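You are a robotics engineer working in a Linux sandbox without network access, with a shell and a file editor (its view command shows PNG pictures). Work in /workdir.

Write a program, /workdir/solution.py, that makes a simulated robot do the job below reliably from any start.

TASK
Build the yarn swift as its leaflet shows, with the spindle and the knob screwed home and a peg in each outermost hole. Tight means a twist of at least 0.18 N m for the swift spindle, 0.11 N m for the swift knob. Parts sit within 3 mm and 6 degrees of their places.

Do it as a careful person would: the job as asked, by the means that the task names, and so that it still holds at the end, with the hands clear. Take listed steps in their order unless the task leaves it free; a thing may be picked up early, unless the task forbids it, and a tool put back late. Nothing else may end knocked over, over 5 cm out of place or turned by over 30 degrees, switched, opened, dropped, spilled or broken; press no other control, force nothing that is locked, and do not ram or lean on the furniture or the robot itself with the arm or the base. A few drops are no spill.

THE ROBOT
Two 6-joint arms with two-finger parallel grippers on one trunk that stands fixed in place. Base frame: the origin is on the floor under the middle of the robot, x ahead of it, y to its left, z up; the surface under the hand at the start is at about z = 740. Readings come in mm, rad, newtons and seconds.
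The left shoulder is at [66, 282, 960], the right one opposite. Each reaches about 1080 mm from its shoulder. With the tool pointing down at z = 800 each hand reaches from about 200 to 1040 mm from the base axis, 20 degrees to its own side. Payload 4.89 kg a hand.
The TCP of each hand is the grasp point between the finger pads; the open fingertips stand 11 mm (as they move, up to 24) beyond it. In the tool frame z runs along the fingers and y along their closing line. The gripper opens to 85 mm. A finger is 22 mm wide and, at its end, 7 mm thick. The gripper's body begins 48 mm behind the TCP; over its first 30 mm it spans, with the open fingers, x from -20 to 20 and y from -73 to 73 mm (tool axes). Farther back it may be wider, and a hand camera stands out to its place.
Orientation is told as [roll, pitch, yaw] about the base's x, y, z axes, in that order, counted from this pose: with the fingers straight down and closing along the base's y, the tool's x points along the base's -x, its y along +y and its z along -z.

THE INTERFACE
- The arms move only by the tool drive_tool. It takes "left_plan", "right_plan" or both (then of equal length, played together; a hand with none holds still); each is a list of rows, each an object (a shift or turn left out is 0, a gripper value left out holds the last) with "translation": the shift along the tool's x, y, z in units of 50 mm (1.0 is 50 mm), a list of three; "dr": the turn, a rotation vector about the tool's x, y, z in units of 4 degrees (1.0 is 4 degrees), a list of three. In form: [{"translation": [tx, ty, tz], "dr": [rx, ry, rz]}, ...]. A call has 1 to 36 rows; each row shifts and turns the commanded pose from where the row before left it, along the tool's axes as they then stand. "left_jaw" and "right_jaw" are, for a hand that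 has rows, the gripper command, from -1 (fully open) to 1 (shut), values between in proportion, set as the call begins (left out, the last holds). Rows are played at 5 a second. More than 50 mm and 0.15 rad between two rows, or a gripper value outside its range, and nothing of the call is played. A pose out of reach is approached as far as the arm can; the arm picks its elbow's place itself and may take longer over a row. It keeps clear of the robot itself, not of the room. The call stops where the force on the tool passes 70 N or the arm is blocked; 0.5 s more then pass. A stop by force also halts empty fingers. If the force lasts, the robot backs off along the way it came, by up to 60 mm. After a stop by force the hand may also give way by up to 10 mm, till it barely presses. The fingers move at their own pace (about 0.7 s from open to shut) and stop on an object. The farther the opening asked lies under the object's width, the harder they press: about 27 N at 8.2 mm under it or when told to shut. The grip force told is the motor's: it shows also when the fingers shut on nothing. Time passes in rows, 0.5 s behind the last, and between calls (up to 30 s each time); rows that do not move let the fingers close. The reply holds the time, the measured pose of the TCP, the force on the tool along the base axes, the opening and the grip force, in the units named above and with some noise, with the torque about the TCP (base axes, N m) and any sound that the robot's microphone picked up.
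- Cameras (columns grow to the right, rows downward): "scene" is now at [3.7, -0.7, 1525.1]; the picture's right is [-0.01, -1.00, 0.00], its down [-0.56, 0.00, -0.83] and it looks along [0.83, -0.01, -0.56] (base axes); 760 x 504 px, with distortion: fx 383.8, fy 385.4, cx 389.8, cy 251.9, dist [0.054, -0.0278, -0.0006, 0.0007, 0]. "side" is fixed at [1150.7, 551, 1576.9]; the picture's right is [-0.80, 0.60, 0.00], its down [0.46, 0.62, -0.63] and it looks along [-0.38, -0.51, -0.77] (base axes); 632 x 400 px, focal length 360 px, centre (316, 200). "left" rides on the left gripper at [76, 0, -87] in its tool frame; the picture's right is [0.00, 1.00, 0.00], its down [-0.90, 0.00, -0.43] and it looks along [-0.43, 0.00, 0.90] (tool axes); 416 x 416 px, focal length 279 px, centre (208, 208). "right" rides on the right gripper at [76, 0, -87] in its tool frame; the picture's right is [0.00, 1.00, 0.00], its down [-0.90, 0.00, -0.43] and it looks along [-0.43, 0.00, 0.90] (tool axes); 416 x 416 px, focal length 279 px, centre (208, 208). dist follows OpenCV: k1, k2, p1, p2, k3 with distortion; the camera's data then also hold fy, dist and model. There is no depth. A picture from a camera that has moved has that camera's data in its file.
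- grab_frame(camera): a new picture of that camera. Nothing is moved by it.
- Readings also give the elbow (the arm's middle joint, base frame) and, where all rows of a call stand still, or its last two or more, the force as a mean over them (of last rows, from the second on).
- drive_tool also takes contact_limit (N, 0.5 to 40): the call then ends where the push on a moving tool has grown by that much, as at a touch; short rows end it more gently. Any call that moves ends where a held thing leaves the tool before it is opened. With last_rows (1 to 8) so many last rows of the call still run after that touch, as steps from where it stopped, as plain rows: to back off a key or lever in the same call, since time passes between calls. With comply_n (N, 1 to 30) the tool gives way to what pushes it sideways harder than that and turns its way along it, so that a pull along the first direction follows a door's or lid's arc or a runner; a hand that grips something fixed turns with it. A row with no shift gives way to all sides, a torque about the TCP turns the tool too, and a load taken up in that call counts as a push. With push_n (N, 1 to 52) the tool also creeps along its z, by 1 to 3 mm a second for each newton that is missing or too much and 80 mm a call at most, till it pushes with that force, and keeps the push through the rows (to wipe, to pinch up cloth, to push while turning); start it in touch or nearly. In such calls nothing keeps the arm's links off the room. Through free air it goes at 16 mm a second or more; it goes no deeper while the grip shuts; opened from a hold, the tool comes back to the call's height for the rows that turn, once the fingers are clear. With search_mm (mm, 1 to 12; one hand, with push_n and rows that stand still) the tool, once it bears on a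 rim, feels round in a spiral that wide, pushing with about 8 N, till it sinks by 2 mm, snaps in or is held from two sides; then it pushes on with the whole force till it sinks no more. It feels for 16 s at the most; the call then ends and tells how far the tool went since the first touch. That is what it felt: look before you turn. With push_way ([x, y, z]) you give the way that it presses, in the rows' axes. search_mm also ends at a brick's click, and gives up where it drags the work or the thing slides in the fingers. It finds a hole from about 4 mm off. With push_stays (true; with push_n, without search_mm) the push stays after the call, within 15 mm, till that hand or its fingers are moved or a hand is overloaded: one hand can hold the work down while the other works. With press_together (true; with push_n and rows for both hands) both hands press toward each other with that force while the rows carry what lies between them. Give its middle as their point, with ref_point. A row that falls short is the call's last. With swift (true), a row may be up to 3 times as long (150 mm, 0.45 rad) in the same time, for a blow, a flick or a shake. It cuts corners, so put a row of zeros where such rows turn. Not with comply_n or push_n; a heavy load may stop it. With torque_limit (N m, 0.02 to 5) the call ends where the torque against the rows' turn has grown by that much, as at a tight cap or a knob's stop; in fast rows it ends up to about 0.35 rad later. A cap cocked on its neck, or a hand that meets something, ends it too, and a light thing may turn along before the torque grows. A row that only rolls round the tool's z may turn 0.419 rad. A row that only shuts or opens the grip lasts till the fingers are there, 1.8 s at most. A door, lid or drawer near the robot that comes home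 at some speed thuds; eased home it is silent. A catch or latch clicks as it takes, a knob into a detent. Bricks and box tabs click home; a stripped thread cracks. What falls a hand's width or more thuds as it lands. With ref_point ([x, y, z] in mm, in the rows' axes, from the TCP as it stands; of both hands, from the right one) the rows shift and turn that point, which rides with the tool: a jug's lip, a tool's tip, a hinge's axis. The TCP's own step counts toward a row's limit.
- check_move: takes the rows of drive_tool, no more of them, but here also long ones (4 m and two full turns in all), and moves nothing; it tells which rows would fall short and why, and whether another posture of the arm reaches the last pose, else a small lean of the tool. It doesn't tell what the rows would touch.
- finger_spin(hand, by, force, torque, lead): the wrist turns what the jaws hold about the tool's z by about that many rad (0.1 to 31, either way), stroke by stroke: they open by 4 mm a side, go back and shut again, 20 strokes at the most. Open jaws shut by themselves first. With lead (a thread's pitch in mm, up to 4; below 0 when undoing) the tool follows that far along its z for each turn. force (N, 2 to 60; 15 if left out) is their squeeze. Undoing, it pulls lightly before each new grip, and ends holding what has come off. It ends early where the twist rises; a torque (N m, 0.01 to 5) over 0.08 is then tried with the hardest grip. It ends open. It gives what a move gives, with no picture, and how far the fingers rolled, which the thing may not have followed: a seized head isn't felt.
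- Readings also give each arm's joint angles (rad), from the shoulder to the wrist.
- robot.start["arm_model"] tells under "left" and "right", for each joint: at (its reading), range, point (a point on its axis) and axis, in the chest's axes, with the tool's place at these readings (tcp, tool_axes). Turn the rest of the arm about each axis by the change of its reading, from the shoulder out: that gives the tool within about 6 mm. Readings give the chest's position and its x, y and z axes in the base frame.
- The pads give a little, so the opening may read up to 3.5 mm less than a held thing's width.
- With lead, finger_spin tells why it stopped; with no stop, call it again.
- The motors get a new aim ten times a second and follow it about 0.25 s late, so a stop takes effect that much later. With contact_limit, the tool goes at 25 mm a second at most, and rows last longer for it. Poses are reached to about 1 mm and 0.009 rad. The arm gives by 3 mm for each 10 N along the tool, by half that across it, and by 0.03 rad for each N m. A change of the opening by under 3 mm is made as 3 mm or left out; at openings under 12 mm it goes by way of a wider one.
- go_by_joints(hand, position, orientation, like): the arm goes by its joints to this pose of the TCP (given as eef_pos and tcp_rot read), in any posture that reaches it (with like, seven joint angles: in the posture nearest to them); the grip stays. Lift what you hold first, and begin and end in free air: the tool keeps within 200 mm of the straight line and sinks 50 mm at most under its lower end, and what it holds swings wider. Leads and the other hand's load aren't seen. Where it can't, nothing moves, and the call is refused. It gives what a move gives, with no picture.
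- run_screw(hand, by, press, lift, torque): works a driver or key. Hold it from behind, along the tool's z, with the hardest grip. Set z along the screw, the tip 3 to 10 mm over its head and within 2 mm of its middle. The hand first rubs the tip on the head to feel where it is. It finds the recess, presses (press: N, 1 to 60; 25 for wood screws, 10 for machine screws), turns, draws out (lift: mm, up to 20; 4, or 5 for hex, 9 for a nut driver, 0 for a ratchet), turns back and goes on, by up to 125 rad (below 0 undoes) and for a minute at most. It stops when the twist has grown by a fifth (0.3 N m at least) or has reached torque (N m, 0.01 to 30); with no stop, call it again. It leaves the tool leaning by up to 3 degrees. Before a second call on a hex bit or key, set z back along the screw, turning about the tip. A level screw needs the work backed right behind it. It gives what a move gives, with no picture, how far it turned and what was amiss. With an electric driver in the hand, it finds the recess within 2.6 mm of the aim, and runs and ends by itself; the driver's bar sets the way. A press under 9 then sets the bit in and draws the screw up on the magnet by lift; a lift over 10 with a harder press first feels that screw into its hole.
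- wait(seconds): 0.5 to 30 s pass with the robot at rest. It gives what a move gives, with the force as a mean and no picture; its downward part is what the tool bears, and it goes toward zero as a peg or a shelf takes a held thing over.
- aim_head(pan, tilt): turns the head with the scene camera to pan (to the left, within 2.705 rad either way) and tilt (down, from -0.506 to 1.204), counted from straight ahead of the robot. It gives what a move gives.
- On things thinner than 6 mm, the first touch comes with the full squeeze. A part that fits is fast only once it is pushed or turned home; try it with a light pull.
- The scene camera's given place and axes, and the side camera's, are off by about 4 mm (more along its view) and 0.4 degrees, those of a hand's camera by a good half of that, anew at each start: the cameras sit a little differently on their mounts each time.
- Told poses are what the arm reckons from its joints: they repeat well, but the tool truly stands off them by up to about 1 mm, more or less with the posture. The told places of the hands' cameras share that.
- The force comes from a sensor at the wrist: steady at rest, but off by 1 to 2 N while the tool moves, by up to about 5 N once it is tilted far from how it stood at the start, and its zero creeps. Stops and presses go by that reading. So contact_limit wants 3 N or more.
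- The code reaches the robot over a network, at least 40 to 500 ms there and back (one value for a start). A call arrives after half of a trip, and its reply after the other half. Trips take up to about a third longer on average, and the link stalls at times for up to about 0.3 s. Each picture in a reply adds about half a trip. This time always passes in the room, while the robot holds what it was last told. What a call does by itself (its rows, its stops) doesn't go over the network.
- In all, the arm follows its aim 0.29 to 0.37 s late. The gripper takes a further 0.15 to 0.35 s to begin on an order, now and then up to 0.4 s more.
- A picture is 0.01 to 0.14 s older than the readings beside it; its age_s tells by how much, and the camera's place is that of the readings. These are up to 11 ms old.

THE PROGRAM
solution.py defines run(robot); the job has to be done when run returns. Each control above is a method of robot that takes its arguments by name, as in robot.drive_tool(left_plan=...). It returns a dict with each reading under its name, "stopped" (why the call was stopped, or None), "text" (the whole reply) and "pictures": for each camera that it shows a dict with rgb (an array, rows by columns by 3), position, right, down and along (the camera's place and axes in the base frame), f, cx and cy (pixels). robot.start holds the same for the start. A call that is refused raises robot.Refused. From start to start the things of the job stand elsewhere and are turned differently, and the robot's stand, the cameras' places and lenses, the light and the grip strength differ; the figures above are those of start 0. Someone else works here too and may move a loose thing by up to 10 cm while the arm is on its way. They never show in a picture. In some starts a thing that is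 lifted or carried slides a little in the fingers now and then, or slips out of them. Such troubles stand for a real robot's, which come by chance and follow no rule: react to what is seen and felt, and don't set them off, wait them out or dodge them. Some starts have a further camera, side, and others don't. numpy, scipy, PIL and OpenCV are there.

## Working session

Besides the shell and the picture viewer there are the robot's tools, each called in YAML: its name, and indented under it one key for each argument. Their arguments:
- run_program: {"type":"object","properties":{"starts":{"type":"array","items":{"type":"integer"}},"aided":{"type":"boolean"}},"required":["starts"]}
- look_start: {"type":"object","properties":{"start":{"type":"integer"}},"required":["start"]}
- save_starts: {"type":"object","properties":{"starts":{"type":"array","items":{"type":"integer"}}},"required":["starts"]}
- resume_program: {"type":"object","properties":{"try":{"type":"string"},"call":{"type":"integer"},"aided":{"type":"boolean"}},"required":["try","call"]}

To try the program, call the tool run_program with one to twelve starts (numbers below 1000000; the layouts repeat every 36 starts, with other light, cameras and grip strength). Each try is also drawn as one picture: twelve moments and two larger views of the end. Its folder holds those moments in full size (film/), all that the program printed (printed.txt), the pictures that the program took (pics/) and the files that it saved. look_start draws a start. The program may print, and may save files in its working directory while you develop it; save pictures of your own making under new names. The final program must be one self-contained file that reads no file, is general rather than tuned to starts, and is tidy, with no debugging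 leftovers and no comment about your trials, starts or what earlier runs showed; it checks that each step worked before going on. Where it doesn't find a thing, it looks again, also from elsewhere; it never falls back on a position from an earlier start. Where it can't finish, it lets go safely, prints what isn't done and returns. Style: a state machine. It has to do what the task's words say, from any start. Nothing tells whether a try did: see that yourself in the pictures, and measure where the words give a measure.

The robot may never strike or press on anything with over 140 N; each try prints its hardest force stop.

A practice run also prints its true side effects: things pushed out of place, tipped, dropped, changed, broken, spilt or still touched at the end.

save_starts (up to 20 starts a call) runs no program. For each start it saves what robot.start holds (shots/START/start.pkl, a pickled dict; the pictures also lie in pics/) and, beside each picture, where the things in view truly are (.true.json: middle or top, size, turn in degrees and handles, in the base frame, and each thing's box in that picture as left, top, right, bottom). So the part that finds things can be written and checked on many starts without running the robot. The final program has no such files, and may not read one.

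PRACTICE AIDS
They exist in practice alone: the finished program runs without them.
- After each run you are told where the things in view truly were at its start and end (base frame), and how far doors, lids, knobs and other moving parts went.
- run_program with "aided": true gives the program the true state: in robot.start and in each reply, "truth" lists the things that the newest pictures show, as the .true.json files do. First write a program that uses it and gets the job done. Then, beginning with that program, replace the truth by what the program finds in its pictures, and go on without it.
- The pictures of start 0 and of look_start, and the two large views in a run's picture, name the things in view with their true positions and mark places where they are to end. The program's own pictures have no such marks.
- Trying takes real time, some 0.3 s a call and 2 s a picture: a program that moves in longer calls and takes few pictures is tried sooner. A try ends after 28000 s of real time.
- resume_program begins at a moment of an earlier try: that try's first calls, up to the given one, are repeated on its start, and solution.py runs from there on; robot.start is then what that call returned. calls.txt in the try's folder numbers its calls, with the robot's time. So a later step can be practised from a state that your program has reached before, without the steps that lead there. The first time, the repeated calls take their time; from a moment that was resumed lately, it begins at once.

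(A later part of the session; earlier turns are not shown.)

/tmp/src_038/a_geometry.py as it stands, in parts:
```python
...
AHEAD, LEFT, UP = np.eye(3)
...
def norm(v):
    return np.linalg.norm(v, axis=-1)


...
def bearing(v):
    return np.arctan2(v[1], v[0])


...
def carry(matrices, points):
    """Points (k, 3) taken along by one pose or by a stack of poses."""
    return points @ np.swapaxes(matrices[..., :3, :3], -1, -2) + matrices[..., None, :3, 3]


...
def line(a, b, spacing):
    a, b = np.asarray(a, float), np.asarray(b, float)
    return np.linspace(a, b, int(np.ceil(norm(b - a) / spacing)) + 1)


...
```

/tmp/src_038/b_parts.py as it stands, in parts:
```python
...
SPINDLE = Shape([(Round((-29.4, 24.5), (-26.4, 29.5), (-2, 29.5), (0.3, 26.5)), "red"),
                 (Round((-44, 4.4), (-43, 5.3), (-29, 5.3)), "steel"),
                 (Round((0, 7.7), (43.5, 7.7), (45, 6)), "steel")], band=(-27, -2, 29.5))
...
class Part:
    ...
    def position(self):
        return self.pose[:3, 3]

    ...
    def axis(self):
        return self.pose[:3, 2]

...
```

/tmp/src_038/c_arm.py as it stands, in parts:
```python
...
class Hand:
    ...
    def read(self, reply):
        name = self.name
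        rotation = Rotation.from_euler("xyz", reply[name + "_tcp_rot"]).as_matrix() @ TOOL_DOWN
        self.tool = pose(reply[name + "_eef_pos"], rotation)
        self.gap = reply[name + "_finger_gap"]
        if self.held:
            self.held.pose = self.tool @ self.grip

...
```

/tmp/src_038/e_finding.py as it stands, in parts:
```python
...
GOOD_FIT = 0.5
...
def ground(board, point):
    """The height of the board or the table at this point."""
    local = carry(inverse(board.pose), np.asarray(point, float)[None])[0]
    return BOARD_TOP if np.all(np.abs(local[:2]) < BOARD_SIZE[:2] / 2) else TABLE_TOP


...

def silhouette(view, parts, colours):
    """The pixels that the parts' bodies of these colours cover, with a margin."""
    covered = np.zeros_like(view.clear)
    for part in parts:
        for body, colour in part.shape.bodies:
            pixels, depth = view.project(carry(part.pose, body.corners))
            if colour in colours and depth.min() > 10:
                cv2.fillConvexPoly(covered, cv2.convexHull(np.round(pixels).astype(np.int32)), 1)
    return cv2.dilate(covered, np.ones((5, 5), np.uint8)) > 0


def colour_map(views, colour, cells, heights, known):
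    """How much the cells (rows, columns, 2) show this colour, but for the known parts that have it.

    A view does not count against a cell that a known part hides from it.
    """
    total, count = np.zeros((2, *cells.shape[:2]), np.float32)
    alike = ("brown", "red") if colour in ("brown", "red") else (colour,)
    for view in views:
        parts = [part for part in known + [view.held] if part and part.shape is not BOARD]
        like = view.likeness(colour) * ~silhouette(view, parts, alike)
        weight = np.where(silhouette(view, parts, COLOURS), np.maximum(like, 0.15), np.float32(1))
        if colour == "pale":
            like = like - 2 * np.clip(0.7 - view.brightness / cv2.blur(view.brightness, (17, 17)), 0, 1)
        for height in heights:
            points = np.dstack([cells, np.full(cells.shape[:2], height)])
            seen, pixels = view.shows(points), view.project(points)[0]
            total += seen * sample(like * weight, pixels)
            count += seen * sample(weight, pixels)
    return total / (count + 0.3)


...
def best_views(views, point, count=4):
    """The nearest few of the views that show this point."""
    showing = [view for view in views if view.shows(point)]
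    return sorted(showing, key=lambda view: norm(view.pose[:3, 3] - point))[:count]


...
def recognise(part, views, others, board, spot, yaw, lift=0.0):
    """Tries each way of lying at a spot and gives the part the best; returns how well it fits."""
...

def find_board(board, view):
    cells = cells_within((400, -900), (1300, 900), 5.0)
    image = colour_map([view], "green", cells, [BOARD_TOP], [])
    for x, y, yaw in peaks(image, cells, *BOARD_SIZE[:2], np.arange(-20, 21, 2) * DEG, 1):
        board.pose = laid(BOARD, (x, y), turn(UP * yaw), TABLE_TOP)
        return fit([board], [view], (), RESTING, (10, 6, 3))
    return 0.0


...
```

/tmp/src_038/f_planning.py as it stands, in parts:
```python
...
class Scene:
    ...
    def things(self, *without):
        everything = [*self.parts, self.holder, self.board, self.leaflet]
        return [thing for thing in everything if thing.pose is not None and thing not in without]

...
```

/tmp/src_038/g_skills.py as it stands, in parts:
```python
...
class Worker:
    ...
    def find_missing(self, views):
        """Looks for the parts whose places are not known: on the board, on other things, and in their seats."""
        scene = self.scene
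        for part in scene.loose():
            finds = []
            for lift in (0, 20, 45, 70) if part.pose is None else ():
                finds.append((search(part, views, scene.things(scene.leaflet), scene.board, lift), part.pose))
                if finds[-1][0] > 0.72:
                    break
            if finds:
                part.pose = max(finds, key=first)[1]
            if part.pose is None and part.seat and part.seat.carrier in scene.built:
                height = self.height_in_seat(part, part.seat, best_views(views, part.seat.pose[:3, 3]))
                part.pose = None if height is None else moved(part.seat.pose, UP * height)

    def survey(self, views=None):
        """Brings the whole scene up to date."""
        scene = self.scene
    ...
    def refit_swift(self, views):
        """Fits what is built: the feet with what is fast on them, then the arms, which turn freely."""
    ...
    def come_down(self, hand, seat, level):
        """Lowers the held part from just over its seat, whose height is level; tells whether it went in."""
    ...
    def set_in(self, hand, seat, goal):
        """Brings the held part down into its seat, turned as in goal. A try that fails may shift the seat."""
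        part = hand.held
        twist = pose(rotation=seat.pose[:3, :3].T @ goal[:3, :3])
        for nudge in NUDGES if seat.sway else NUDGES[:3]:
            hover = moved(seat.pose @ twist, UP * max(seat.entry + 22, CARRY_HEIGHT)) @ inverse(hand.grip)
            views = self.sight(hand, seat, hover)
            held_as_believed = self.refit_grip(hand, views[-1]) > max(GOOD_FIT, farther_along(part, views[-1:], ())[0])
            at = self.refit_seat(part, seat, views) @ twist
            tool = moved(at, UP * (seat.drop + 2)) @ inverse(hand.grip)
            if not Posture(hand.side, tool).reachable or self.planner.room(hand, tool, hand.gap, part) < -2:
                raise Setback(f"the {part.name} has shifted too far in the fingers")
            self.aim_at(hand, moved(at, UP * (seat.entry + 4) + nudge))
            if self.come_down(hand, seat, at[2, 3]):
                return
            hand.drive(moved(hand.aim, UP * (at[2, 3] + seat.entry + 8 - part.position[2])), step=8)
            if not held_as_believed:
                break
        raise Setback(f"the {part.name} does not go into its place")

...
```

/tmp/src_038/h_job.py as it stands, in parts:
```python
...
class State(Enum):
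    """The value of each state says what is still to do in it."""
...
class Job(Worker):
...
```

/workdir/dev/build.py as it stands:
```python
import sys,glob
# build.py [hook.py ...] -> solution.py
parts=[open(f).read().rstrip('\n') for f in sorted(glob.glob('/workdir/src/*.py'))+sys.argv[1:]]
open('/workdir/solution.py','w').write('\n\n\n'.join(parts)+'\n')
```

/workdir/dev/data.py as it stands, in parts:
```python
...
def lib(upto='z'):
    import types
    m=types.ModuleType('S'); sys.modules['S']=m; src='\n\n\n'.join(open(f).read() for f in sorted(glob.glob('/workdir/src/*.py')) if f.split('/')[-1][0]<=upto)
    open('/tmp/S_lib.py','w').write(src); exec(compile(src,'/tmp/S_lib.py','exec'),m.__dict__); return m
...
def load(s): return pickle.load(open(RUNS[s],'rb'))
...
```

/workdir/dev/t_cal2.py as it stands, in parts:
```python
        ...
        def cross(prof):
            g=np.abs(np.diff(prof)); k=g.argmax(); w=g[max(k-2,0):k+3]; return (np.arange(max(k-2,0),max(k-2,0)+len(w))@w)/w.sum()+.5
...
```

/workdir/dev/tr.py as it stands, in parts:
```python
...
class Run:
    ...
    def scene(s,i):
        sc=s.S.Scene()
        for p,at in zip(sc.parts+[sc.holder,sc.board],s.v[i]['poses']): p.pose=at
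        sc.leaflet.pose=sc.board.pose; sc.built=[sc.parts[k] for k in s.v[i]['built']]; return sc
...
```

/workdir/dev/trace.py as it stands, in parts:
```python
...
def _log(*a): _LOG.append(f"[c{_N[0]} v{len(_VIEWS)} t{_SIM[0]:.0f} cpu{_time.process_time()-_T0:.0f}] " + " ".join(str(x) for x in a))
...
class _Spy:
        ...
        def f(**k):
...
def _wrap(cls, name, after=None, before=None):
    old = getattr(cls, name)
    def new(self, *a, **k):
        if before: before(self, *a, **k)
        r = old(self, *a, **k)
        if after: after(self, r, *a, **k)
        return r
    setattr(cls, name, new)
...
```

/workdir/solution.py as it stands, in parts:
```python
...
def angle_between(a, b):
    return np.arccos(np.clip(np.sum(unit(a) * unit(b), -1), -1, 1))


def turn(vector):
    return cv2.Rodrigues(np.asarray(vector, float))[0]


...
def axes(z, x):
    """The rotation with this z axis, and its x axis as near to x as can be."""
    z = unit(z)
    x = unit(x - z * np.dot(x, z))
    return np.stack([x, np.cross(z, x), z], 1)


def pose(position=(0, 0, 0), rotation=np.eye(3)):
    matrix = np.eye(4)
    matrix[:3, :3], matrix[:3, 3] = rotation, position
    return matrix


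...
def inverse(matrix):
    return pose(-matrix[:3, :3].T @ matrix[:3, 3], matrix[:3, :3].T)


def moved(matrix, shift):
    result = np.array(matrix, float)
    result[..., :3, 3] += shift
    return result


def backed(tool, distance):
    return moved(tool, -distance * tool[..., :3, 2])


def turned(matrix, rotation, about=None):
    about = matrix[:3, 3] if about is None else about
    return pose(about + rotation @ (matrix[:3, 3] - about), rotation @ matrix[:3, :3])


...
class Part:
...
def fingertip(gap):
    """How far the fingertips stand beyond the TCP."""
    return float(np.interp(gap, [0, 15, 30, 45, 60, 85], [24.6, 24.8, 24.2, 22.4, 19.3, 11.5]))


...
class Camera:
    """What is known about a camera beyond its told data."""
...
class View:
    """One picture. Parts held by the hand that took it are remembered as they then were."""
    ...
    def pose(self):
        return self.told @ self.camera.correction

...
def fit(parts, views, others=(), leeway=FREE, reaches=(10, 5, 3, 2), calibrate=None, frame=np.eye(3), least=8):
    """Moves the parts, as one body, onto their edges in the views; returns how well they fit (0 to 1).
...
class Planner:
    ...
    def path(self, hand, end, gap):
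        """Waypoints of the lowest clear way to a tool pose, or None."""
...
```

```bash
cd /workdir; head -8 runs/038_start374/calls.txt; sed -n 36,82p src/h_job.py
```

```text
1 2.0 s drive_tool
2 4.3 s drive_tool
3 5.7 s aim_head
4 6.1 s grab_frame
5 8.5 s drive_tool
6 8.8 s grab_frame
7 10.7 s drive_tool
8 11.0 s grab_frame

    def run(self):
        while self.state is not State.DONE:
            try:
                self.state = getattr(self, "do_" + self.state.name.lower())()
            except (Setback, self.robot.Refused) as setback:
                if not self.recover(setback):
                    return self.give_up()
        print("The yarn swift is built.")

    # The states. Each returns the next one, or raises a Setback.

    def do_survey(self):
        scene = self.scene
        for hand in self.hands:
            self.park(hand)
        self.robot.aim_head(pan=0.1 * (-1) ** self.setbacks[self.state] * self.setbacks[self.state], tilt=0.75)
        picture = self.robot.grab_frame(camera="scene")["pictures"]["scene"]
        if find_board(scene.board, View(picture, Camera(), scene.board)) < 0.3:
            raise Setback("the board is not to be seen")
        scene.leaflet.pose, views = scene.board.pose, []
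        for hand in self.hands:
            own = self.overview(hand)
            if hand not in self.calibrated:
                self.calibrate(hand, own)
                self.calibrated.append(hand)
            views += own
        fit([scene.board], views, (), RESTING)
        scene.leaflet.pose = scene.board.pose
        views = self.survey(views)
        tell_feet_apart(scene.foot, scene.cross_foot, views, self.others(scene.foot, scene.cross_foot))
        find_holder(scene.holder, scene.pegs, views, self.others())
        return State.CHOOSE_SITE

    def do_choose_site(self):
        self.scene.choose_site()
        return State.FOOT

    def do_foot(self):
        scene, foot = self.scene, self.scene.foot
        self.clear_site(foot)
        move = self.fetch(foot, Seat(None, scene.site))
        self.put_down(move.hand, move.goal)
        self.locate(foot)
        if foot.axis[2] < 0.999 or norm(foot.position - scene.site[:3, 3]) > 15:
            raise Setback("the swift foot does not lie flat in its place")
        self.record(foot)
```

resume_program:
  try: "038_start374"
  call: 1
  aided: true

```text
start 374: the program ran to its end; ended at 408 s after 125 calls; force stops 0; side effects: swift base is still touched; picture: runs/040_start374/film.png
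truly, at the start (base frame, mm): swift foot middle [698.0, 112.0, 758.0], turned -88.0 degrees; cross foot middle [797.0, -98.0, 758.0], turned 0.0 degrees; nylon washer middle [626.0, 125.0, 753.0], turned -37.0 degrees; nylon washer middle [952.0, 312.0, 753.0], turned -79.0 degrees; swift arm middle [795.0, 412.0, 757.0], turned 0.0 degrees; swift arm middle [794.0, 487.0, 757.0], turned 0.0 degrees; yarn peg middle [748.0, -178.0, 806.0], turned -90.0 degrees; yarn peg middle [798.0, -178.0, 806.0], turned -90.0 degrees; yarn peg middle [848.0, -178.0, 806.0], turned -90.0 degrees; yarn peg middle [898.0, -177.0, 806.0], turned -90.0 degrees; swift spindle middle [626.0, -174.0, 764.0], turned -152.0 degrees; swift knob middle [617.0, 68.0, 760.0], turned -81.0 degrees; yarn swift project board middle [796.0, 157.0, 744.0], turned -90.0 degrees; peg holder middle [798.0, -178.0, 760.0], turned -90.0 degrees
truly, at the end (base frame, mm): swift foot middle [746.0, 187.0, 758.0], turned -104.0 degrees; cross foot middle [745.0, 188.0, 758.0], turned -14.0 degrees; nylon washer middle [627.0, 125.0, 753.0], turned -37.0 degrees; nylon washer middle [953.0, 312.0, 753.0], turned -79.0 degrees; swift arm middle [795.0, 412.0, 757.0], turned 0.0 degrees; swift arm middle [795.0, 487.0, 757.0], turned 0.0 degrees; yarn peg middle [748.0, -178.0, 806.0], turned -90.0 degrees; yarn peg middle [798.0, -178.0, 806.0], turned -90.0 degrees; yarn peg middle [848.0, -177.0, 806.0], turned -90.0 degrees; yarn peg middle [898.0, -177.0, 806.0], turned -90.0 degrees; swift spindle middle [746.0, 187.0, 797.0], turned -114.0 degrees; swift knob middle [618.0, 68.0, 760.0], turned -81.0 degrees; yarn swift project board middle [796.0, 157.0, 744.0], turned -90.0 degrees; peg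 holder middle [798.0, -178.0, 760.0], turned -90.0 degrees; yarn swift leaflet middle [1131.0, 136.0, 873.0], turned -94.0 degrees
CRASH lead=lead, torque=torque)
  File "solution.py", line 2465, in f
    if _SIM[0] > LIMIT: raise TimeoutError('dev limit')
                        ^^^^^^^^^^^^^^^^^^^^^^^^^^^^^^^
TimeoutError: dev limit
```

```bash
cd /workdir; python dev/build.py; sed -n '/== SPINDLE/,$p' runs/040_start374/trace.txt | head -40; grep calibrated runs/040_start374/trace.txt
```

```text
[c88 v31 t186 cpu28] == SPINDLE
[c94 v34 t201 cpu30]  located spindle [ 631.1 -184.9  763.7] tilt90.0 yaw-62.2  | truth-est [ 0.9 -0.1  0.3] tilt90 yaw-62.0
[c94 v34 t201 cpu31]  pick spindle left lean45 cost2.8 open46 grip [10.3  0.   8. ] goal [745.1 187.  802.6] tilt0.0 yaw-59.6
[c100 v35 t219 cpu31]  picked gap 28.8
[c104 v37 t226 cpu31]   grip change [0.4 0.8 0.3] [0.2 0.3 0.2] score 0.67  | truth-est [ 1.  -0.1 -0.5] tilt0 yaw35.0
[c104 v37 t226 cpu31]   swift 0.87 [744.5 186.9 758.1] tilt0.0 yaw75.5  | truth-est [ 1.5  0.1 -0.1] tilt0 yaw-104.0
[c105 v37 t228 cpu31]   aimed err [-0.3 -0.4  0.5] at [744.5 186.9 815.6]
[c106 v37 t231 cpu31]   lower to 805.6: touched False z 804.9
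[c107 v37 t233 cpu31]   lower to 798.6: touched True z 802.6
[c107 v37 t233 cpu31]   came down True 0.0
[c113 v39 t245 cpu31]   swift 0.90 [744.2 187.2 757.9] tilt0.0 yaw75.4  | truth-est [ 0.8 -0.2  0.1] tilt0 yaw-104.0
[c113 v39 t245 cpu31]  height_in_seat spindle -1.5  | truth-est [ 0.5  0.1 -0.6] tilt0 yaw35.0
[c113 v39 t245 cpu31] == TIGHTEN_SPINDLE
[c119 v39 t266 cpu34]  pressing right [697.8  84.2 790.1] tilt127.4 yaw-149.7 off [-0.6  0.7 -0.6]
[c121 v40 t270 cpu34]   swift 0.82 [744.1 187.5 758. ] tilt0.0 yaw75.4  | truth-est [ 0.9 -0.5  0. ] tilt0 yaw-104.0
[c124 v40 t342 cpu34]    spin {'hand': 'left', 'by': 28, 'lead': 1.0, 'torque': 0.27} -> None 18.326 z 800.4
[c125 v40 t408 cpu34]    spin {'hand': 'left', 'by': 20, 'lead': 1.0, 'torque': 0.27} -> None 15.708 z 801.4
[c125 v40 t408 cpu34] Traceback (most recent call last):
  File "solution.py", line 2535, in run
    j.run()
    ~~~~~^^
  File "solution.py", line 2083, in run
    self.state = getattr(self, "do_" + self.state.name.lower())()
                 ~~~~~~~~~~~~~~~~~~~~~~~~~~~~~~~~~~~~~~~~~~~~~~^^
  File "solution.py", line 2485, in new
    r = old(self, *a, **k)
  File "solution.py", line 2143, in do_tighten_spindle
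    self.tighten(self.scene.spindle, SPINDLE_HEIGHTS, depth=24, lead=1.0, torque=SPINDLE_TORQUE)
    ~~~~~~~~~~~~^^^^^^^^^^^^^^^^^^^^^^^^^^^^^^^^^^^^^^^^^^^^^^^^^^^^^^^^^^^^^^^^^^^^^^^^^^^^^^^^
  File "solution.py", line 2343, in tighten
    tight = self.screw(part, undo=undo, **thread)
  File "solution.py", line 2038, in screw
    tight = any(hand.spin(by, lead, torque) for by in (28, 20, 14))
  File "solution.py", line 2038, in <genexpr>
    tight = any(hand.spin(by, lead, torque) for by in (28, 20, 14))
                ~~~~~~~~~^^^^^^^^^^^^^^^^^^
  File "solution.py", line 479, in spin
    reply = self.robot.finger_spin(hand=self.name, by=by, lead=lead, torque=torque)
  File "solution.py", line 2465, in f
    if _SIM[0] > LIMIT: raise TimeoutError('dev limit')
[c21 v9 t34 cpu3] calibrated left [ 1.3 -1.9 -1. ] [-0.1 -0.3  0.3]
[c40 v18 t69 cpu5] calibrated right [-2.4 -2.3  1.3] [-0.1  0.  -0.1]
```

```bash
cd /workdir; cmp solution.py /tmp/solution_038.py && echo clean; cat runs/038_start374/pics/138_left.json; echo; cat dev/data.py | head -30; export OMP_NUM_THREADS=1 OPENBLAS_NUM_THREADS=1; cat > /tmp/t374.py <<'E'
import sys,json,numpy as np,cv2
sys.path.insert(0,'/workdir/dev'); import data,tr
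S=data.lib(); np.set_printoptions(precision=1,suppress=True,linewidth=170)
R=tr.Run(S,'040_start374')
v=R.v[36]; sc=R.scene(36)
print('replay tool',v['tool'][:3,3],'told cam',v['pic']['position'],'held pose',sc.spindle.position, 'grip', (S.inverse(v['tool'])@sc.spindle.pose)[:3,3])
told=lambda p:S.pose(p['position'],np.stack([p[k] for k in('right','down','along')],1))
mount=S.inverse(v['tool'])@told(v['pic'])
grip=S.inverse(v['tool'])@sc.spindle.pose
def view(name,gap,held=None):
    pic=json.load(open(f'/workdir/runs/038_start374/pics/{name}.json')); pic['rgb']=cv2.imread(f'/workdir/runs/038_start374/pics/{name}.png')[...,::-1]
    cam=S.Camera(); cam.correction=v['corr']; cam.green,cam.brightness=v['green']
    h=tr.H(); h.tool=told(pic)@S.inverse(mount); h.gap=gap; h.held=held
    if held: held.pose=h.tool@grip
    return S.View(pic,cam,sc.board,h),h
for name in('136_left','138_left'):
    part=S.Part('spindle',S.SPINDLE)
    vw,h=view(name,29.2,part); print(name,'tool',h.tool[:3,3],'believed',part.position)
    believed=part.pose; closing=h.tool[:3,1]; pads=S.backed(h.tool,5-S.fingertip(h.gap))[:3,3]
    s=S.fit([part],[vw],(),(0.5,0.6,0.4,0.005,0.008,0.005)); print('  plain',round(s,2),part.position-believed[:3,3])
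    for slide,angle in S.SLIDES:
        part.pose=S.moved(S.turned(believed,S.turn(closing*angle*S.DEG),pads),-S.UP*slide)
        s=S.fit([part],[vw],(),(2.5,0.7,4,0.005,0.08,0.005),frame=S.axes(S.UP,np.cross(closing,S.UP)))
        print('  ',slide,angle,round(s,2),part.position-believed[:3,3],'tilt %.1f'%(S.angle_between(part.axis,S.UP)/S.DEG))
E
python /tmp/t374.py
```

```text
clean
{"position": [746.4, 209.7, 954.8], "right": [-0.99, 0.1413, -0.0007], "down": [0.1333, 0.933, -0.3341], "along": [-0.0465, -0.3309, -0.9425], "f": 279.2, "cx": 208.0, "cy": 208.0, "age_s": 0.015}
import pickle,glob,sys,numpy as np
sys.path.insert(0,'/workdir')
def lib(upto='z'):
    import types
    m=types.ModuleType('S'); sys.modules['S']=m; src='\n\n\n'.join(open(f).read() for f in sorted(glob.glob('/workdir/src/*.py')) if f.split('/')[-1][0]<=upto)
    open('/tmp/S_lib.py','w').write(src); exec(compile(src,'/tmp/S_lib.py','exec'),m.__dict__); return m
RUNS={int(f.split('start')[1].split('/')[0]):f for f in sorted(glob.glob('/workdir/runs/01[78]_*/data.pkl'))}
def load(s): return pickle.load(open(RUNS[s],'rb'))
def true_parts(S,truth):
    out=[]
    sh={'swift foot':S.SWIFT_FOOT,'cross foot':S.CROSS_FOOT,'nylon washer':S.WASHER,'swift arm':S.ARM,'yarn peg':S.PEG,'swift spindle':S.SPINDLE,'swift knob':S.KNOB,'peg holder':S.HOLDER,'yarn swift project board':S.BOARD}
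    for t in truth:
        if t['name'] not in sh: continue
        s=sh[t['name']]; yaw=t['yaw']+(90 if s in(S.HOLDER,S.BOARD) and (s is S.BOARD or t['size'][0]<100) else 0)
        p=S.Part(t['name'],s,S.pose(t['centre'],S.turn(S.UP*yaw*S.DEG)@S.turn(S.AHEAD*t['tilt']*S.DEG))); p.tilt=t['tilt']; out.append(p)
    return out
class FH:
    def __init__(s,tool,gap): s.tool,s.gap,s.held=tool,gap,None
def views(S,d,board):
    cams={c:S.Camera() for c in('left','right','scene')}; V=[]
    for v in d['views']:
        w=S.View(v['pic'],cams[v['cam']],board,FH(v['tool'],v['gap']) if v['cam']!='scene' else None); w.tag=v['tag']; w.cam=v['cam']; V.append(w)
    return V,cams
def draw(S,view,parts,others=(),sc=2,reach=2):
    import cv2
    im=view.rgb.copy(); im[view.clear==0]*=0.6; im[view.clear==0,2]+=40
    im=cv2.resize(im.clip(0,255).astype(np.uint8),None,fx=sc,fy=sc,interpolation=cv2.INTER_CUBIC)
    for p in parts:
        m=S.Match(view,[p],[o for o in list(others)+list(parts) if o is not p and o.pose is not None],reach)
        if not m.size: continue
replay tool [747.1 198.6 838.2] told cam [747.2 206.4 954. ] held pose [744.9 186.5 840.4] grip [10.2  0.   7.1]
136_left tool [715.8 255.3 849.6] believed [714.1 243.2 851.8]
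  plain 0.52 [-1.2 -1.1  0. ]
   0 0 0.67 [-1.6 -1.5  0.4] tilt 1.0
   5 0 0.64 [-2.  -2.8 -8. ] tilt 1.0
   10 0 0.66 [ -2.   -3.4 -11.8] tilt 1.9
   0 12 0.53 [-1.3 -0.5 -1.1] tilt 13.3
   0 -12 0.33 [-2.5 -5.4 -5.2] tilt 8.2
   3 25 0.07 [ 0.8  4.5 -3. ] tilt 28.3
   3 -25 0.22 [ -2.1 -10.6  -2.4] tilt 21.2
138_left tool [746.3 201.9 839. ] believed [744.5 189.7 841.2]
  plain 0.38 [-1.  -0.9  0.1]
   0 0 0.59 [-1.9 -3.9 -2.6] tilt 2.8
   5 0 0.63 [-2.  -4.3 -5. ] tilt 2.3
   10 0 0.66 [-1.9 -4.7 -7.8] tilt 1.7
   0 12 0.23 [1.2 4.2 6. ] tilt 11.1
   0 -12 0.14 [-0.8 -3.2  4. ] tilt 17.0
   3 25 0.08 [ 1.5  6.9 -1.1] tilt 28.9
   3 -25 0.19 [-1.8 -5.8 -3.5] tilt 26.6
```

```bash
cd /workdir; export OMP_NUM_THREADS=1 OPENBLAS_NUM_THREADS=1; python - <<'E'
s=open('src/e_finding.py').read()
s=s.replace('''    alike = ("brown", "red") if colour in ("brown", "red") else (colour,)
''','')
s=s.replace('''silhouette(view, parts, alike)''','''silhouette(view, parts, alike(colour))''')
s=s.replace('''def silhouette(view, parts, colours):''','''def alike(colour):
    """The colours that are not safely told from this one."""
    return ("brown", "red") if colour in ("brown", "red") else (colour,)


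def silhouette(view, parts, colours):''')
s=s.replace('''def find_board(board, view):''','''def search_on_bars(part, views, others, board):
    """Looks for a small part along the bars of its own colour, on which no patch of colour gives it away."""
    finds = [(0.0, None)]
    for base in others:
        if base.shape.is_bar and not part.shape.is_bar and base.shape.colour in alike(part.shape.colour):
            top = carry(base.pose, base.shape.surface)[:, 2].max()
            for spot in line(*(base.position + way * 0.45 * base.shape.size[0] * base.lengthwise for way in (1, -1)), 20):
                trial = Part(part.name, part.shape)
                finds.append((recognise(trial, best_views(views, spot), others, board, spot, bearing(base.lengthwise),
                                        top - ground(board, spot)), trial.pose))
    score, at = max(finds, key=first)
    return score, at if score > GOOD_FIT else None


def find_board(board, view):''')
open('src/e_finding.py','w').write(s)
E
grep -n "def line" -A6 src/a_geometry.py; grep -n "def things" -A8 src/f_planning.py
cat > /tmp/t374b.py <<'E'
import sys,json,glob,time,numpy as np,cv2
sys.path.insert(0,'/workdir/dev'); import data,tr
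S=data.lib(); np.set_printoptions(precision=1,suppress=True,linewidth=170)
R=tr.Run(S,'040_start374'); sc=R.scene(36)
told=lambda p:S.pose(p['position'],np.stack([p[k] for k in('right','down','along')],1))
ref={c:[v for v in R.v if v['cam']==c][-1] for c in('left','right')}
def view(f):
    c=f.split('_')[-1][:-4]; v=ref[c]; mount=S.inverse(v['tool'])@told(v['pic'])
    pic=json.load(open(f[:-3]+'json')); pic['rgb']=cv2.imread(f)[...,::-1]
    cam=S.Camera(); cam.correction=v['corr']; cam.green,cam.brightness=v['green']
    h=tr.H(); h.tool=told(pic)@S.inverse(mount); h.gap=85.; h.held=None
    return S.View(pic,cam,sc.board,h)
fs=[f for f in sorted(glob.glob('/workdir/runs/038_start374/pics/*.png'),key=lambda f:int(f.split('/')[-1].split('_')[0])) if int(f.split('/')[-1].split('_')[0])>=148]
close=[view(f) for f in fs[:2]]
sc.spindle.pose=None
j=S.Worker.__new__(S.Worker); j.scene=sc; j.hands=[]
print('swift',j.refit_swift(close),sc.foot.position)
others=sc.things(sc.leaflet)
p=S.Part('spindle',S.SPINDLE)
for k in range(4):
    V=close if k==3 else [view(f) for f in fs[2+8*k:10+8*k]]
    t=time.time(); s,at=S.search_on_bars(p,V,others,sc.board)
    print(k,round(s,2),None if at is None else (at[:3,3],at[:3,2].round(2)),round(time.time()-t,1))
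    if at is not None:
        q=S.Part('spindle',S.SPINDLE,at); lift=max(S.carry(at,q.shape.surface)[:,2].min()-S.ground(sc.board,q.position),0)
        print('    close',round(S.recognise(q,close,j.others(),sc.board,q.middle,S.bearing(q.lengthwise),lift),2),q.position,q.axis.round(2))
E
python /tmp/t374b.py
```

```text
119:def line(a, b, spacing):
120-    a, b = np.asarray(a, float), np.asarray(b, float)
121-    return np.linspace(a, b, int(np.ceil(norm(b - a) / spacing)) + 1)
122-
123-
124-def ring(radius, height, count=24):
125-    angles = np.arange(count) * 2 * np.pi / count
25:    def things(self, *without):
26-        everything = [*self.parts, self.holder, self.board, self.leaflet]
27-        return [thing for thing in everything if thing.pose is not None and thing not in without]
28-
29-    def loose(self):
30-        return [part for part in self.parts if part not in self.built]
31-
32-    def in_holder(self, part):
33-        return part.shape is PEG and part.axis[2] > 0.95 and self.holder.distance(part.position - 42 * UP) < 0
swift 0.8869608214052094 [745.4 188.2 758. ]
0 0.63 (array([730.7, 130.7, 781.9]), array([-0.2, -1. , -0.1])) 15.9
    close 0.8 [729.2 130.7 782. ] [-0.3 -1.  -0. ]
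1 0.6 (array([729.9, 131. , 782. ]), array([-0.3, -1. , -0. ])) 19.6
    close 0.79 [729.5 130.8 782. ] [-0.3 -1.  -0. ]
2 0.61 (array([730. , 130.7, 781.3]), array([-0.3, -1. , -0. ])) 18.5
    close 0.79 [729.5 130.7 782. ] [-0.3 -1.  -0. ]
3 0.79 (array([729.4, 130.7, 782. ]), array([-0.3, -1. , -0. ])) 11.9
    close 0.79 [729.4 130.8 782. ] [-0.3 -1.  -0. ]
```

```bash
cd /workdir; export OMP_NUM_THREADS=1 OPENBLAS_NUM_THREADS=1; python - <<'E'
s=open('src/e_finding.py').read()
a=s.index('def search_on_bars'); b=s.index('def find_board')
s=s[:a]+'''def search_on(bars, part, views, others, board):
    """Looks for the part along those of the bars that have its colour, where no patch of colour gives it away."""
    finds = [(0.0, None)]
    for base in (base for base in bars if base.shape.colour == part.shape.colour):
        top, reach = carry(base.pose, base.shape.surface)[:, 2].max(), 0.45 * base.shape.size[0] * base.lengthwise
        for spot in line(base.position - reach, base.position + reach, 20):
            trial = Part(part.name, part.shape)
            score = recognise(trial, best_views(views, spot), others, board, spot, bearing(reach),
                              top - ground(board, spot))
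            finds.append((score - 0.08 * sum(norm(trial.position - miss) < 30 for miss in part.misses), trial.pose))
    score, at = max(finds, key=first)
    part.pose = at if score > GOOD_FIT else None
    return score


'''+s[b:]
s=s.replace('''def alike(colour):
    """The colours that are not safely told from this one."""
    return ("brown", "red") if colour in ("brown", "red") else (colour,)


''','')
s=s.replace('silhouette(view, parts, alike(colour))','silhouette(view, parts, alike)')
s=s.replace('''np.float32)
    for view in views:
        parts = [part for part in known''','''np.float32)
    alike = ("brown", "red") if colour in ("brown", "red") else (colour,)
    for view in views:
        parts = [part for part in known''')
open('src/e_finding.py','w').write(s)

s=open('src/g_skills.py').read()
s=s.replace('''        """Looks for the parts whose places are not known: on the board, on other things, and in their seats."""''',
'''        """Looks for the parts whose places are not known: on the board or other things, in their seats, on the feet."""''')
s=s.replace('''                part.pose = None if height is None else moved(part.seat.pose, UP * height)
''','''                part.pose = None if height is None else moved(part.seat.pose, UP * height)
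            if part.pose is None and part is scene.spindle:
                search_on(scene.built[:2], part, views, scene.things(scene.leaflet), scene.board)
''')
s=s.replace('''        """Brings the held part down into its seat, turned as in goal. A try that fails may shift the seat."""
        part = hand.held
''','''        """Brings the held part down into its seat, turned as in goal. A try that fails may shift the seat.

        The spindle is seen end on against its own colour, so a slide that it seems to have made
        does not count towards the depth that it has to reach.
        """
        part, unslid = hand.held, hand.taken
''')
s=s.replace('''            if self.come_down(hand, seat, at[2, 3]):
                return
''','''            slide = max((hand.tool @ unslid)[2, 3] - part.position[2], 0) * (part.shape is SPINDLE)
            if self.come_down(hand, seat, at[2, 3] - slide):
                return
''')
open('src/g_skills.py','w').write(s)
E
diff -r /tmp/src_038 src; sed -i 's/t=time.time(); s,at=S.search_on_bars(p,V,others,sc.board)/t=time.time(); p.pose=None; s=S.search_on(sc.built[:2],p,V,others,sc.board); at=p.pose/; s/for k in range(4):/for k in (0,):/' /tmp/t374b.py
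cat >> /tmp/t374b.py <<'E'
# false finds: pictures of the bare feet, from the replay
for idx in ((29,30),):
    V=[R.view(i,sc) for i in idx]; p.pose=None
    print('bare feet',idx,round(S.search_on(sc.built[:2],p,V,others,sc.board),2))
E
python /tmp/t374b.py
python - <<'E'
import pickle
sn=[s for s in pickle.load(open('/workdir/runs/040_start374/trace.pkl','rb'))['snaps'] if s['state']=='SPINDLE'][0]
sn['setback']=True
open('/tmp/res_hook.py','w').write('RESUME = %r\nLIMIT = 640\n'%pickle.dumps(sn))
E
python dev/build.py dev/trace.py /tmp/res_hook.py
```

```text
diff -r /tmp/src_038/e_finding.py src/e_finding.py
239a240,254
> def search_on(bars, part, views, others, board):
>     """Looks for the part along those of the bars that have its colour, where no patch of colour gives it away."""
>     finds = [(0.0, None)]
>     for base in (base for base in bars if base.shape.colour == part.shape.colour):
>         top, reach = carry(base.pose, base.shape.surface)[:, 2].max(), 0.45 * base.shape.size[0] * base.lengthwise
>         for spot in line(base.position - reach, base.position + reach, 20):
>             trial = Part(part.name, part.shape)
>             score = recognise(trial, best_views(views, spot), others, board, spot, bearing(reach),
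>                               top - ground(board, spot))
>             finds.append((score - 0.08 * sum(norm(trial.position - miss) < 30 for miss in part.misses), trial.pose))
>     score, at = max(finds, key=first)
>     part.pose = at if score > GOOD_FIT else None
>     return score
> 
> 
diff -r /tmp/src_038/g_skills.py src/g_skills.py
136c136
<         """Looks for the parts whose places are not known: on the board, on other things, and in their seats."""
---
>         """Looks for the parts whose places are not known: on the board or other things, in their seats, on the feet."""
148a149,150
>             if part.pose is None and part is scene.spindle:
>                 search_on(scene.built[:2], part, views, scene.things(scene.leaflet), scene.board)
403,404c405,410
<         """Brings the held part down into its seat, turned as in goal. A try that fails may shift the seat."""
<         part = hand.held
---
>         """Brings the held part down into its seat, turned as in goal. A try that fails may shift the seat.
> 
>         The spindle is seen end on against its own colour, so a slide that it seems to have made
>         does not count towards the depth that it has to reach.
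>         """
>         part, unslid = hand.held, hand.taken
415c421,422
<             if self.come_down(hand, seat, at[2, 3]):
---
>             slide = max((hand.tool @ unslid)[2, 3] - part.position[2], 0) * (part.shape is SPINDLE)
>             if self.come_down(hand, seat, at[2, 3] - slide):
swift 0.8869608214052094 [745.4 188.2 758. ]
0 0.63 (array([730.7, 130.7, 781.9]), array([-0.2, -1. , -0.1])) 15.5
    close 0.8 [729.2 130.7 782. ] [-0.3 -1.  -0. ]
bare feet (29, 30) 0.28
```

```bash
cd /workdir; python - <<'E'
s=open('src/e_finding.py').read()
s=s.replace('''    """Looks for the part along those of the bars that have its colour, where no patch of colour gives it away."""''','''    """Looks for the part all along the tops of bars, for when it has their colour and shows as no patch."""''')
s=s.replace("for base in (base for base in bars if base.shape.colour == part.shape.colour):","for base in bars:")
s=s.replace('''    part.pose = at if score > GOOD_FIT else None
    return score


def find_board''','''    part.pose = at if score > GOOD_FIT else None


def find_board''')
open('src/e_finding.py','w').write(s)
s=open('src/g_skills.py').read()
s=s.replace("Looks for the parts whose places are not known: on the board or other things, in their seats, on the feet.","Looks for the parts whose places are not known: on the board, on other things, and in their seats.")
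open('src/g_skills.py','w').write(s)
E
python dev/build.py dev/trace.py /tmp/res_hook.py; python -m py_compile solution.py && echo ok
```

```text
ok
```

resume_program:
  try: "038_start374"
  call: 122
  aided: false

```text
start 374: the program ran to its end; ended at 640 s after 91 calls; force stops 0; side effects: none; picture: runs/041_start374/film.png
truly, at the start (base frame, mm): swift foot middle [698.0, 112.0, 758.0], turned -88.0 degrees; cross foot middle [797.0, -98.0, 758.0], turned 0.0 degrees; nylon washer middle [626.0, 125.0, 753.0], turned -37.0 degrees; nylon washer middle [952.0, 312.0, 753.0], turned -79.0 degrees; swift arm middle [795.0, 412.0, 757.0], turned 0.0 degrees; swift arm middle [794.0, 487.0, 757.0], turned 0.0 degrees; yarn peg middle [748.0, -178.0, 806.0], turned -90.0 degrees; yarn peg middle [798.0, -178.0, 806.0], turned -90.0 degrees; yarn peg middle [848.0, -178.0, 806.0], turned -90.0 degrees; yarn peg middle [898.0, -177.0, 806.0], turned -90.0 degrees; swift spindle middle [626.0, -174.0, 764.0], turned -152.0 degrees; swift knob middle [617.0, 68.0, 760.0], turned -81.0 degrees; yarn swift project board middle [796.0, 157.0, 744.0], turned -90.0 degrees; peg holder middle [798.0, -178.0, 760.0], turned -90.0 degrees
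truly, at the end (base frame, mm): swift foot middle [746.0, 189.0, 758.0], turned -104.0 degrees; cross foot middle [746.0, 189.0, 758.0], turned -14.0 degrees; nylon washer middle [746.0, 189.0, 801.0], turned -29.0 degrees; nylon washer middle [952.0, 312.0, 753.0], turned -79.0 degrees; swift arm middle [795.0, 412.0, 757.0], turned 0.0 degrees; swift arm middle [794.0, 487.0, 757.0], turned 0.0 degrees; yarn peg middle [748.0, -178.0, 806.0], turned -90.0 degrees; yarn peg middle [798.0, -178.0, 806.0], turned -90.0 degrees; yarn peg middle [848.0, -177.0, 806.0], turned -90.0 degrees; yarn peg middle [898.0, -177.0, 806.0], turned -90.0 degrees; swift spindle middle [746.0, 189.0, 796.0], turned -116.0 degrees; swift knob middle [618.0, 68.0, 760.0], turned -81.0 degrees; yarn swift project board middle [796.0, 157.0, 744.0], turned -90.0 degrees; yarn swift leaflet middle [1131.0, 136.0, 873.0], turned -94.0 degrees; peg holder middle [798.0, -178.0, 760.0], turned -90.0 degrees
Setback while trying to stand the spindle in the feet: resumed
CRASH b_frame(camera=hand.name)
  File "solution.py", line 2486, in f
    if _SIM[0] > LIMIT: raise TimeoutError('dev limit')
                        ^^^^^^^^^^^^^^^^^^^^^^^^^^^^^^^
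TimeoutError: dev limit
```

```bash
cd /workdir; sed -n 86,92p runs/040_start374/calls.txt; sed -n 85,91p runs/038_start374/calls.txt; python - <<'E'
import pickle
sn=[s for s in pickle.load(open('/workdir/runs/040_start374/trace.pkl','rb'))['snaps'] if s['state']=='SPINDLE'][0]
print(sn['call'],[t[0][:3,3] for t in sn['tools']])
open('/tmp/res_hook.py','w').write('RESUME = %r\n'%pickle.dumps(sn)+'''
_ONCE = [1]
def _fake(s, r, h, v):
    if h.held.shape is SPINDLE and _ONCE:
        _ONCE.pop(); h.held.pose = moved(h.held.pose, [-1, -2.8, -10]); h.taken = h.grip = inverse(h.tool) @ h.held.pose; _log('FAKE SLIDE')
_wrap(Worker, 'refit_grip', _fake)
Job.do_tighten_spindle = lambda s: State.DONE
''')
E
python dev/build.py dev/trace.py /tmp/res_hook.py
```

```text
86 183.0 s drive_tool
87 183.3 s grab_frame
88 186.3 s drive_tool
89 186.6 s grab_frame
90 191.4 s drive_tool
91 191.7 s grab_frame
92 196.1 s drive_tool
85 185.3 s drive_tool
86 185.7 s grab_frame
87 187.5 s drive_tool
88 188.8 s drive_tool
89 190.2 s drive_tool
90 193.3 s drive_tool
91 195.8 s drive_tool
88 [array([642.5, 222.3, 947.6]), array([ 480.1, -399.1, 1019.7])]
```

resume_program:
  try: "040_start374"
  call: 88
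  aided: false

```text
start 374: the program ran to its end; ended at 253 s after 26 calls; force stops 0; side effects: none; picture: runs/042_start374/film.png
truly, at the start (base frame, mm): swift foot middle [698.0, 112.0, 758.0], turned -88.0 degrees; cross foot middle [797.0, -98.0, 758.0], turned 0.0 degrees; nylon washer middle [626.0, 125.0, 753.0], turned -37.0 degrees; nylon washer middle [952.0, 312.0, 753.0], turned -79.0 degrees; swift arm middle [795.0, 412.0, 757.0], turned 0.0 degrees; swift arm middle [794.0, 487.0, 757.0], turned 0.0 degrees; yarn peg middle [748.0, -178.0, 806.0], turned -90.0 degrees; yarn peg middle [798.0, -178.0, 806.0], turned -90.0 degrees; yarn peg middle [848.0, -178.0, 806.0], turned -90.0 degrees; yarn peg middle [898.0, -177.0, 806.0], turned -90.0 degrees; swift spindle middle [626.0, -174.0, 764.0], turned -152.0 degrees; swift knob middle [617.0, 68.0, 760.0], turned -81.0 degrees; yarn swift project board middle [796.0, 157.0, 744.0], turned -90.0 degrees; peg holder middle [798.0, -178.0, 760.0], turned -90.0 degrees
truly, at the end (base frame, mm): swift foot middle [744.0, 187.0, 758.0], turned -104.0 degrees; cross foot middle [744.0, 186.0, 758.0], turned -14.0 degrees; nylon washer middle [626.0, 125.0, 753.0], turned -37.0 degrees; nylon washer middle [952.0, 312.0, 753.0], turned -79.0 degrees; swift arm middle [795.0, 412.0, 757.0], turned 0.0 degrees; swift arm middle [794.0, 487.0, 757.0], turned 0.0 degrees; yarn peg middle [748.0, -178.0, 806.0], turned -90.0 degrees; yarn peg middle [798.0, -178.0, 806.0], turned -90.0 degrees; yarn peg middle [848.0, -178.0, 806.0], turned -90.0 degrees; yarn peg middle [898.0, -177.0, 806.0], turned -90.0 degrees; swift spindle middle [744.0, 187.0, 802.0], turned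 37.0 degrees; swift knob middle [617.0, 68.0, 760.0], turned -81.0 degrees; yarn swift project board middle [796.0, 157.0, 744.0], turned -90.0 degrees; yarn swift leaflet middle [1131.0, 136.0, 873.0], turned -94.0 degrees; peg holder middle [798.0, -178.0, 760.0], turned -90.0 degrees
The yarn swift is built.
```

```bash
cd /workdir; cat $(ls -d runs/*_start374 | tail -1)/trace.txt; python dev/build.py
```

```text
[c88 v0 t0 cpu0] == SPINDLE
[c94 v3 t200 cpu2]  located spindle [ 631.1 -185.   763.7] tilt90.0 yaw117.8 
[c94 v3 t200 cpu4]  pick spindle left lean45 cost2.8 open46 grip [10.3  0.   8. ] goal [745.1 187.  802.6] tilt0.0 yaw-149.6
[c100 v4 t218 cpu4]  picked gap 29.2
[c104 v6 t226 cpu4]   grip change [0.4 0.7 0.3] [0.1 0.2 0.1] score 0.65 
[c104 v6 t226 cpu4] FAKE SLIDE
[c104 v6 t226 cpu4]   swift 0.86 [744.6 186.7 758.1] tilt0.0 yaw75.5 
[c105 v6 t228 cpu4]   aimed err [-0.4 -0.1  0.2] at [744.6 186.7 815.6]
[c106 v6 t232 cpu4]   lower to 795.6: touched True z 802.0
[c108 v6 t240 cpu4]    FEEL stopped in row 1 (left hand): it sank and bears again, or is held from two sides; the commanded pose is now the measured one ['the left tool went since the first touch: [-1.8, -3.3, -9.6]'] z 810.5 [[746.9, 199.3, 801.0]]
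[c108 v6 t240 cpu4]   came down True -0.3
[c114 v8 t252 cpu4]   swift 0.90 [743.7 186.4 758. ] tilt0.0 yaw75.4 
[c114 v8 t252 cpu5]  height_in_seat spindle -1.2 
[c114 v8 t252 cpu5] end rss 110
```

```bash
cd /workdir; python -m py_compile solution.py && echo compiles; grep -n "print(\|open(\|pickle\|truth" solution.py; awk 'length>120' solution.py | wc -l; wc -l solution.py; cp solution.py /tmp/solution_043.py
```

```text
compiles
2108:        print("The yarn swift is built.")
2449:            print(f"Setback while trying to {self.state.value}: {setback}")
2467:            print(f"The hands could not be parked: {setback}")
2469:        print("Not done: " + "; ".join(state.value for state in states[states.index(self.state):-1]) + ".")
0
2473 solution.py
```

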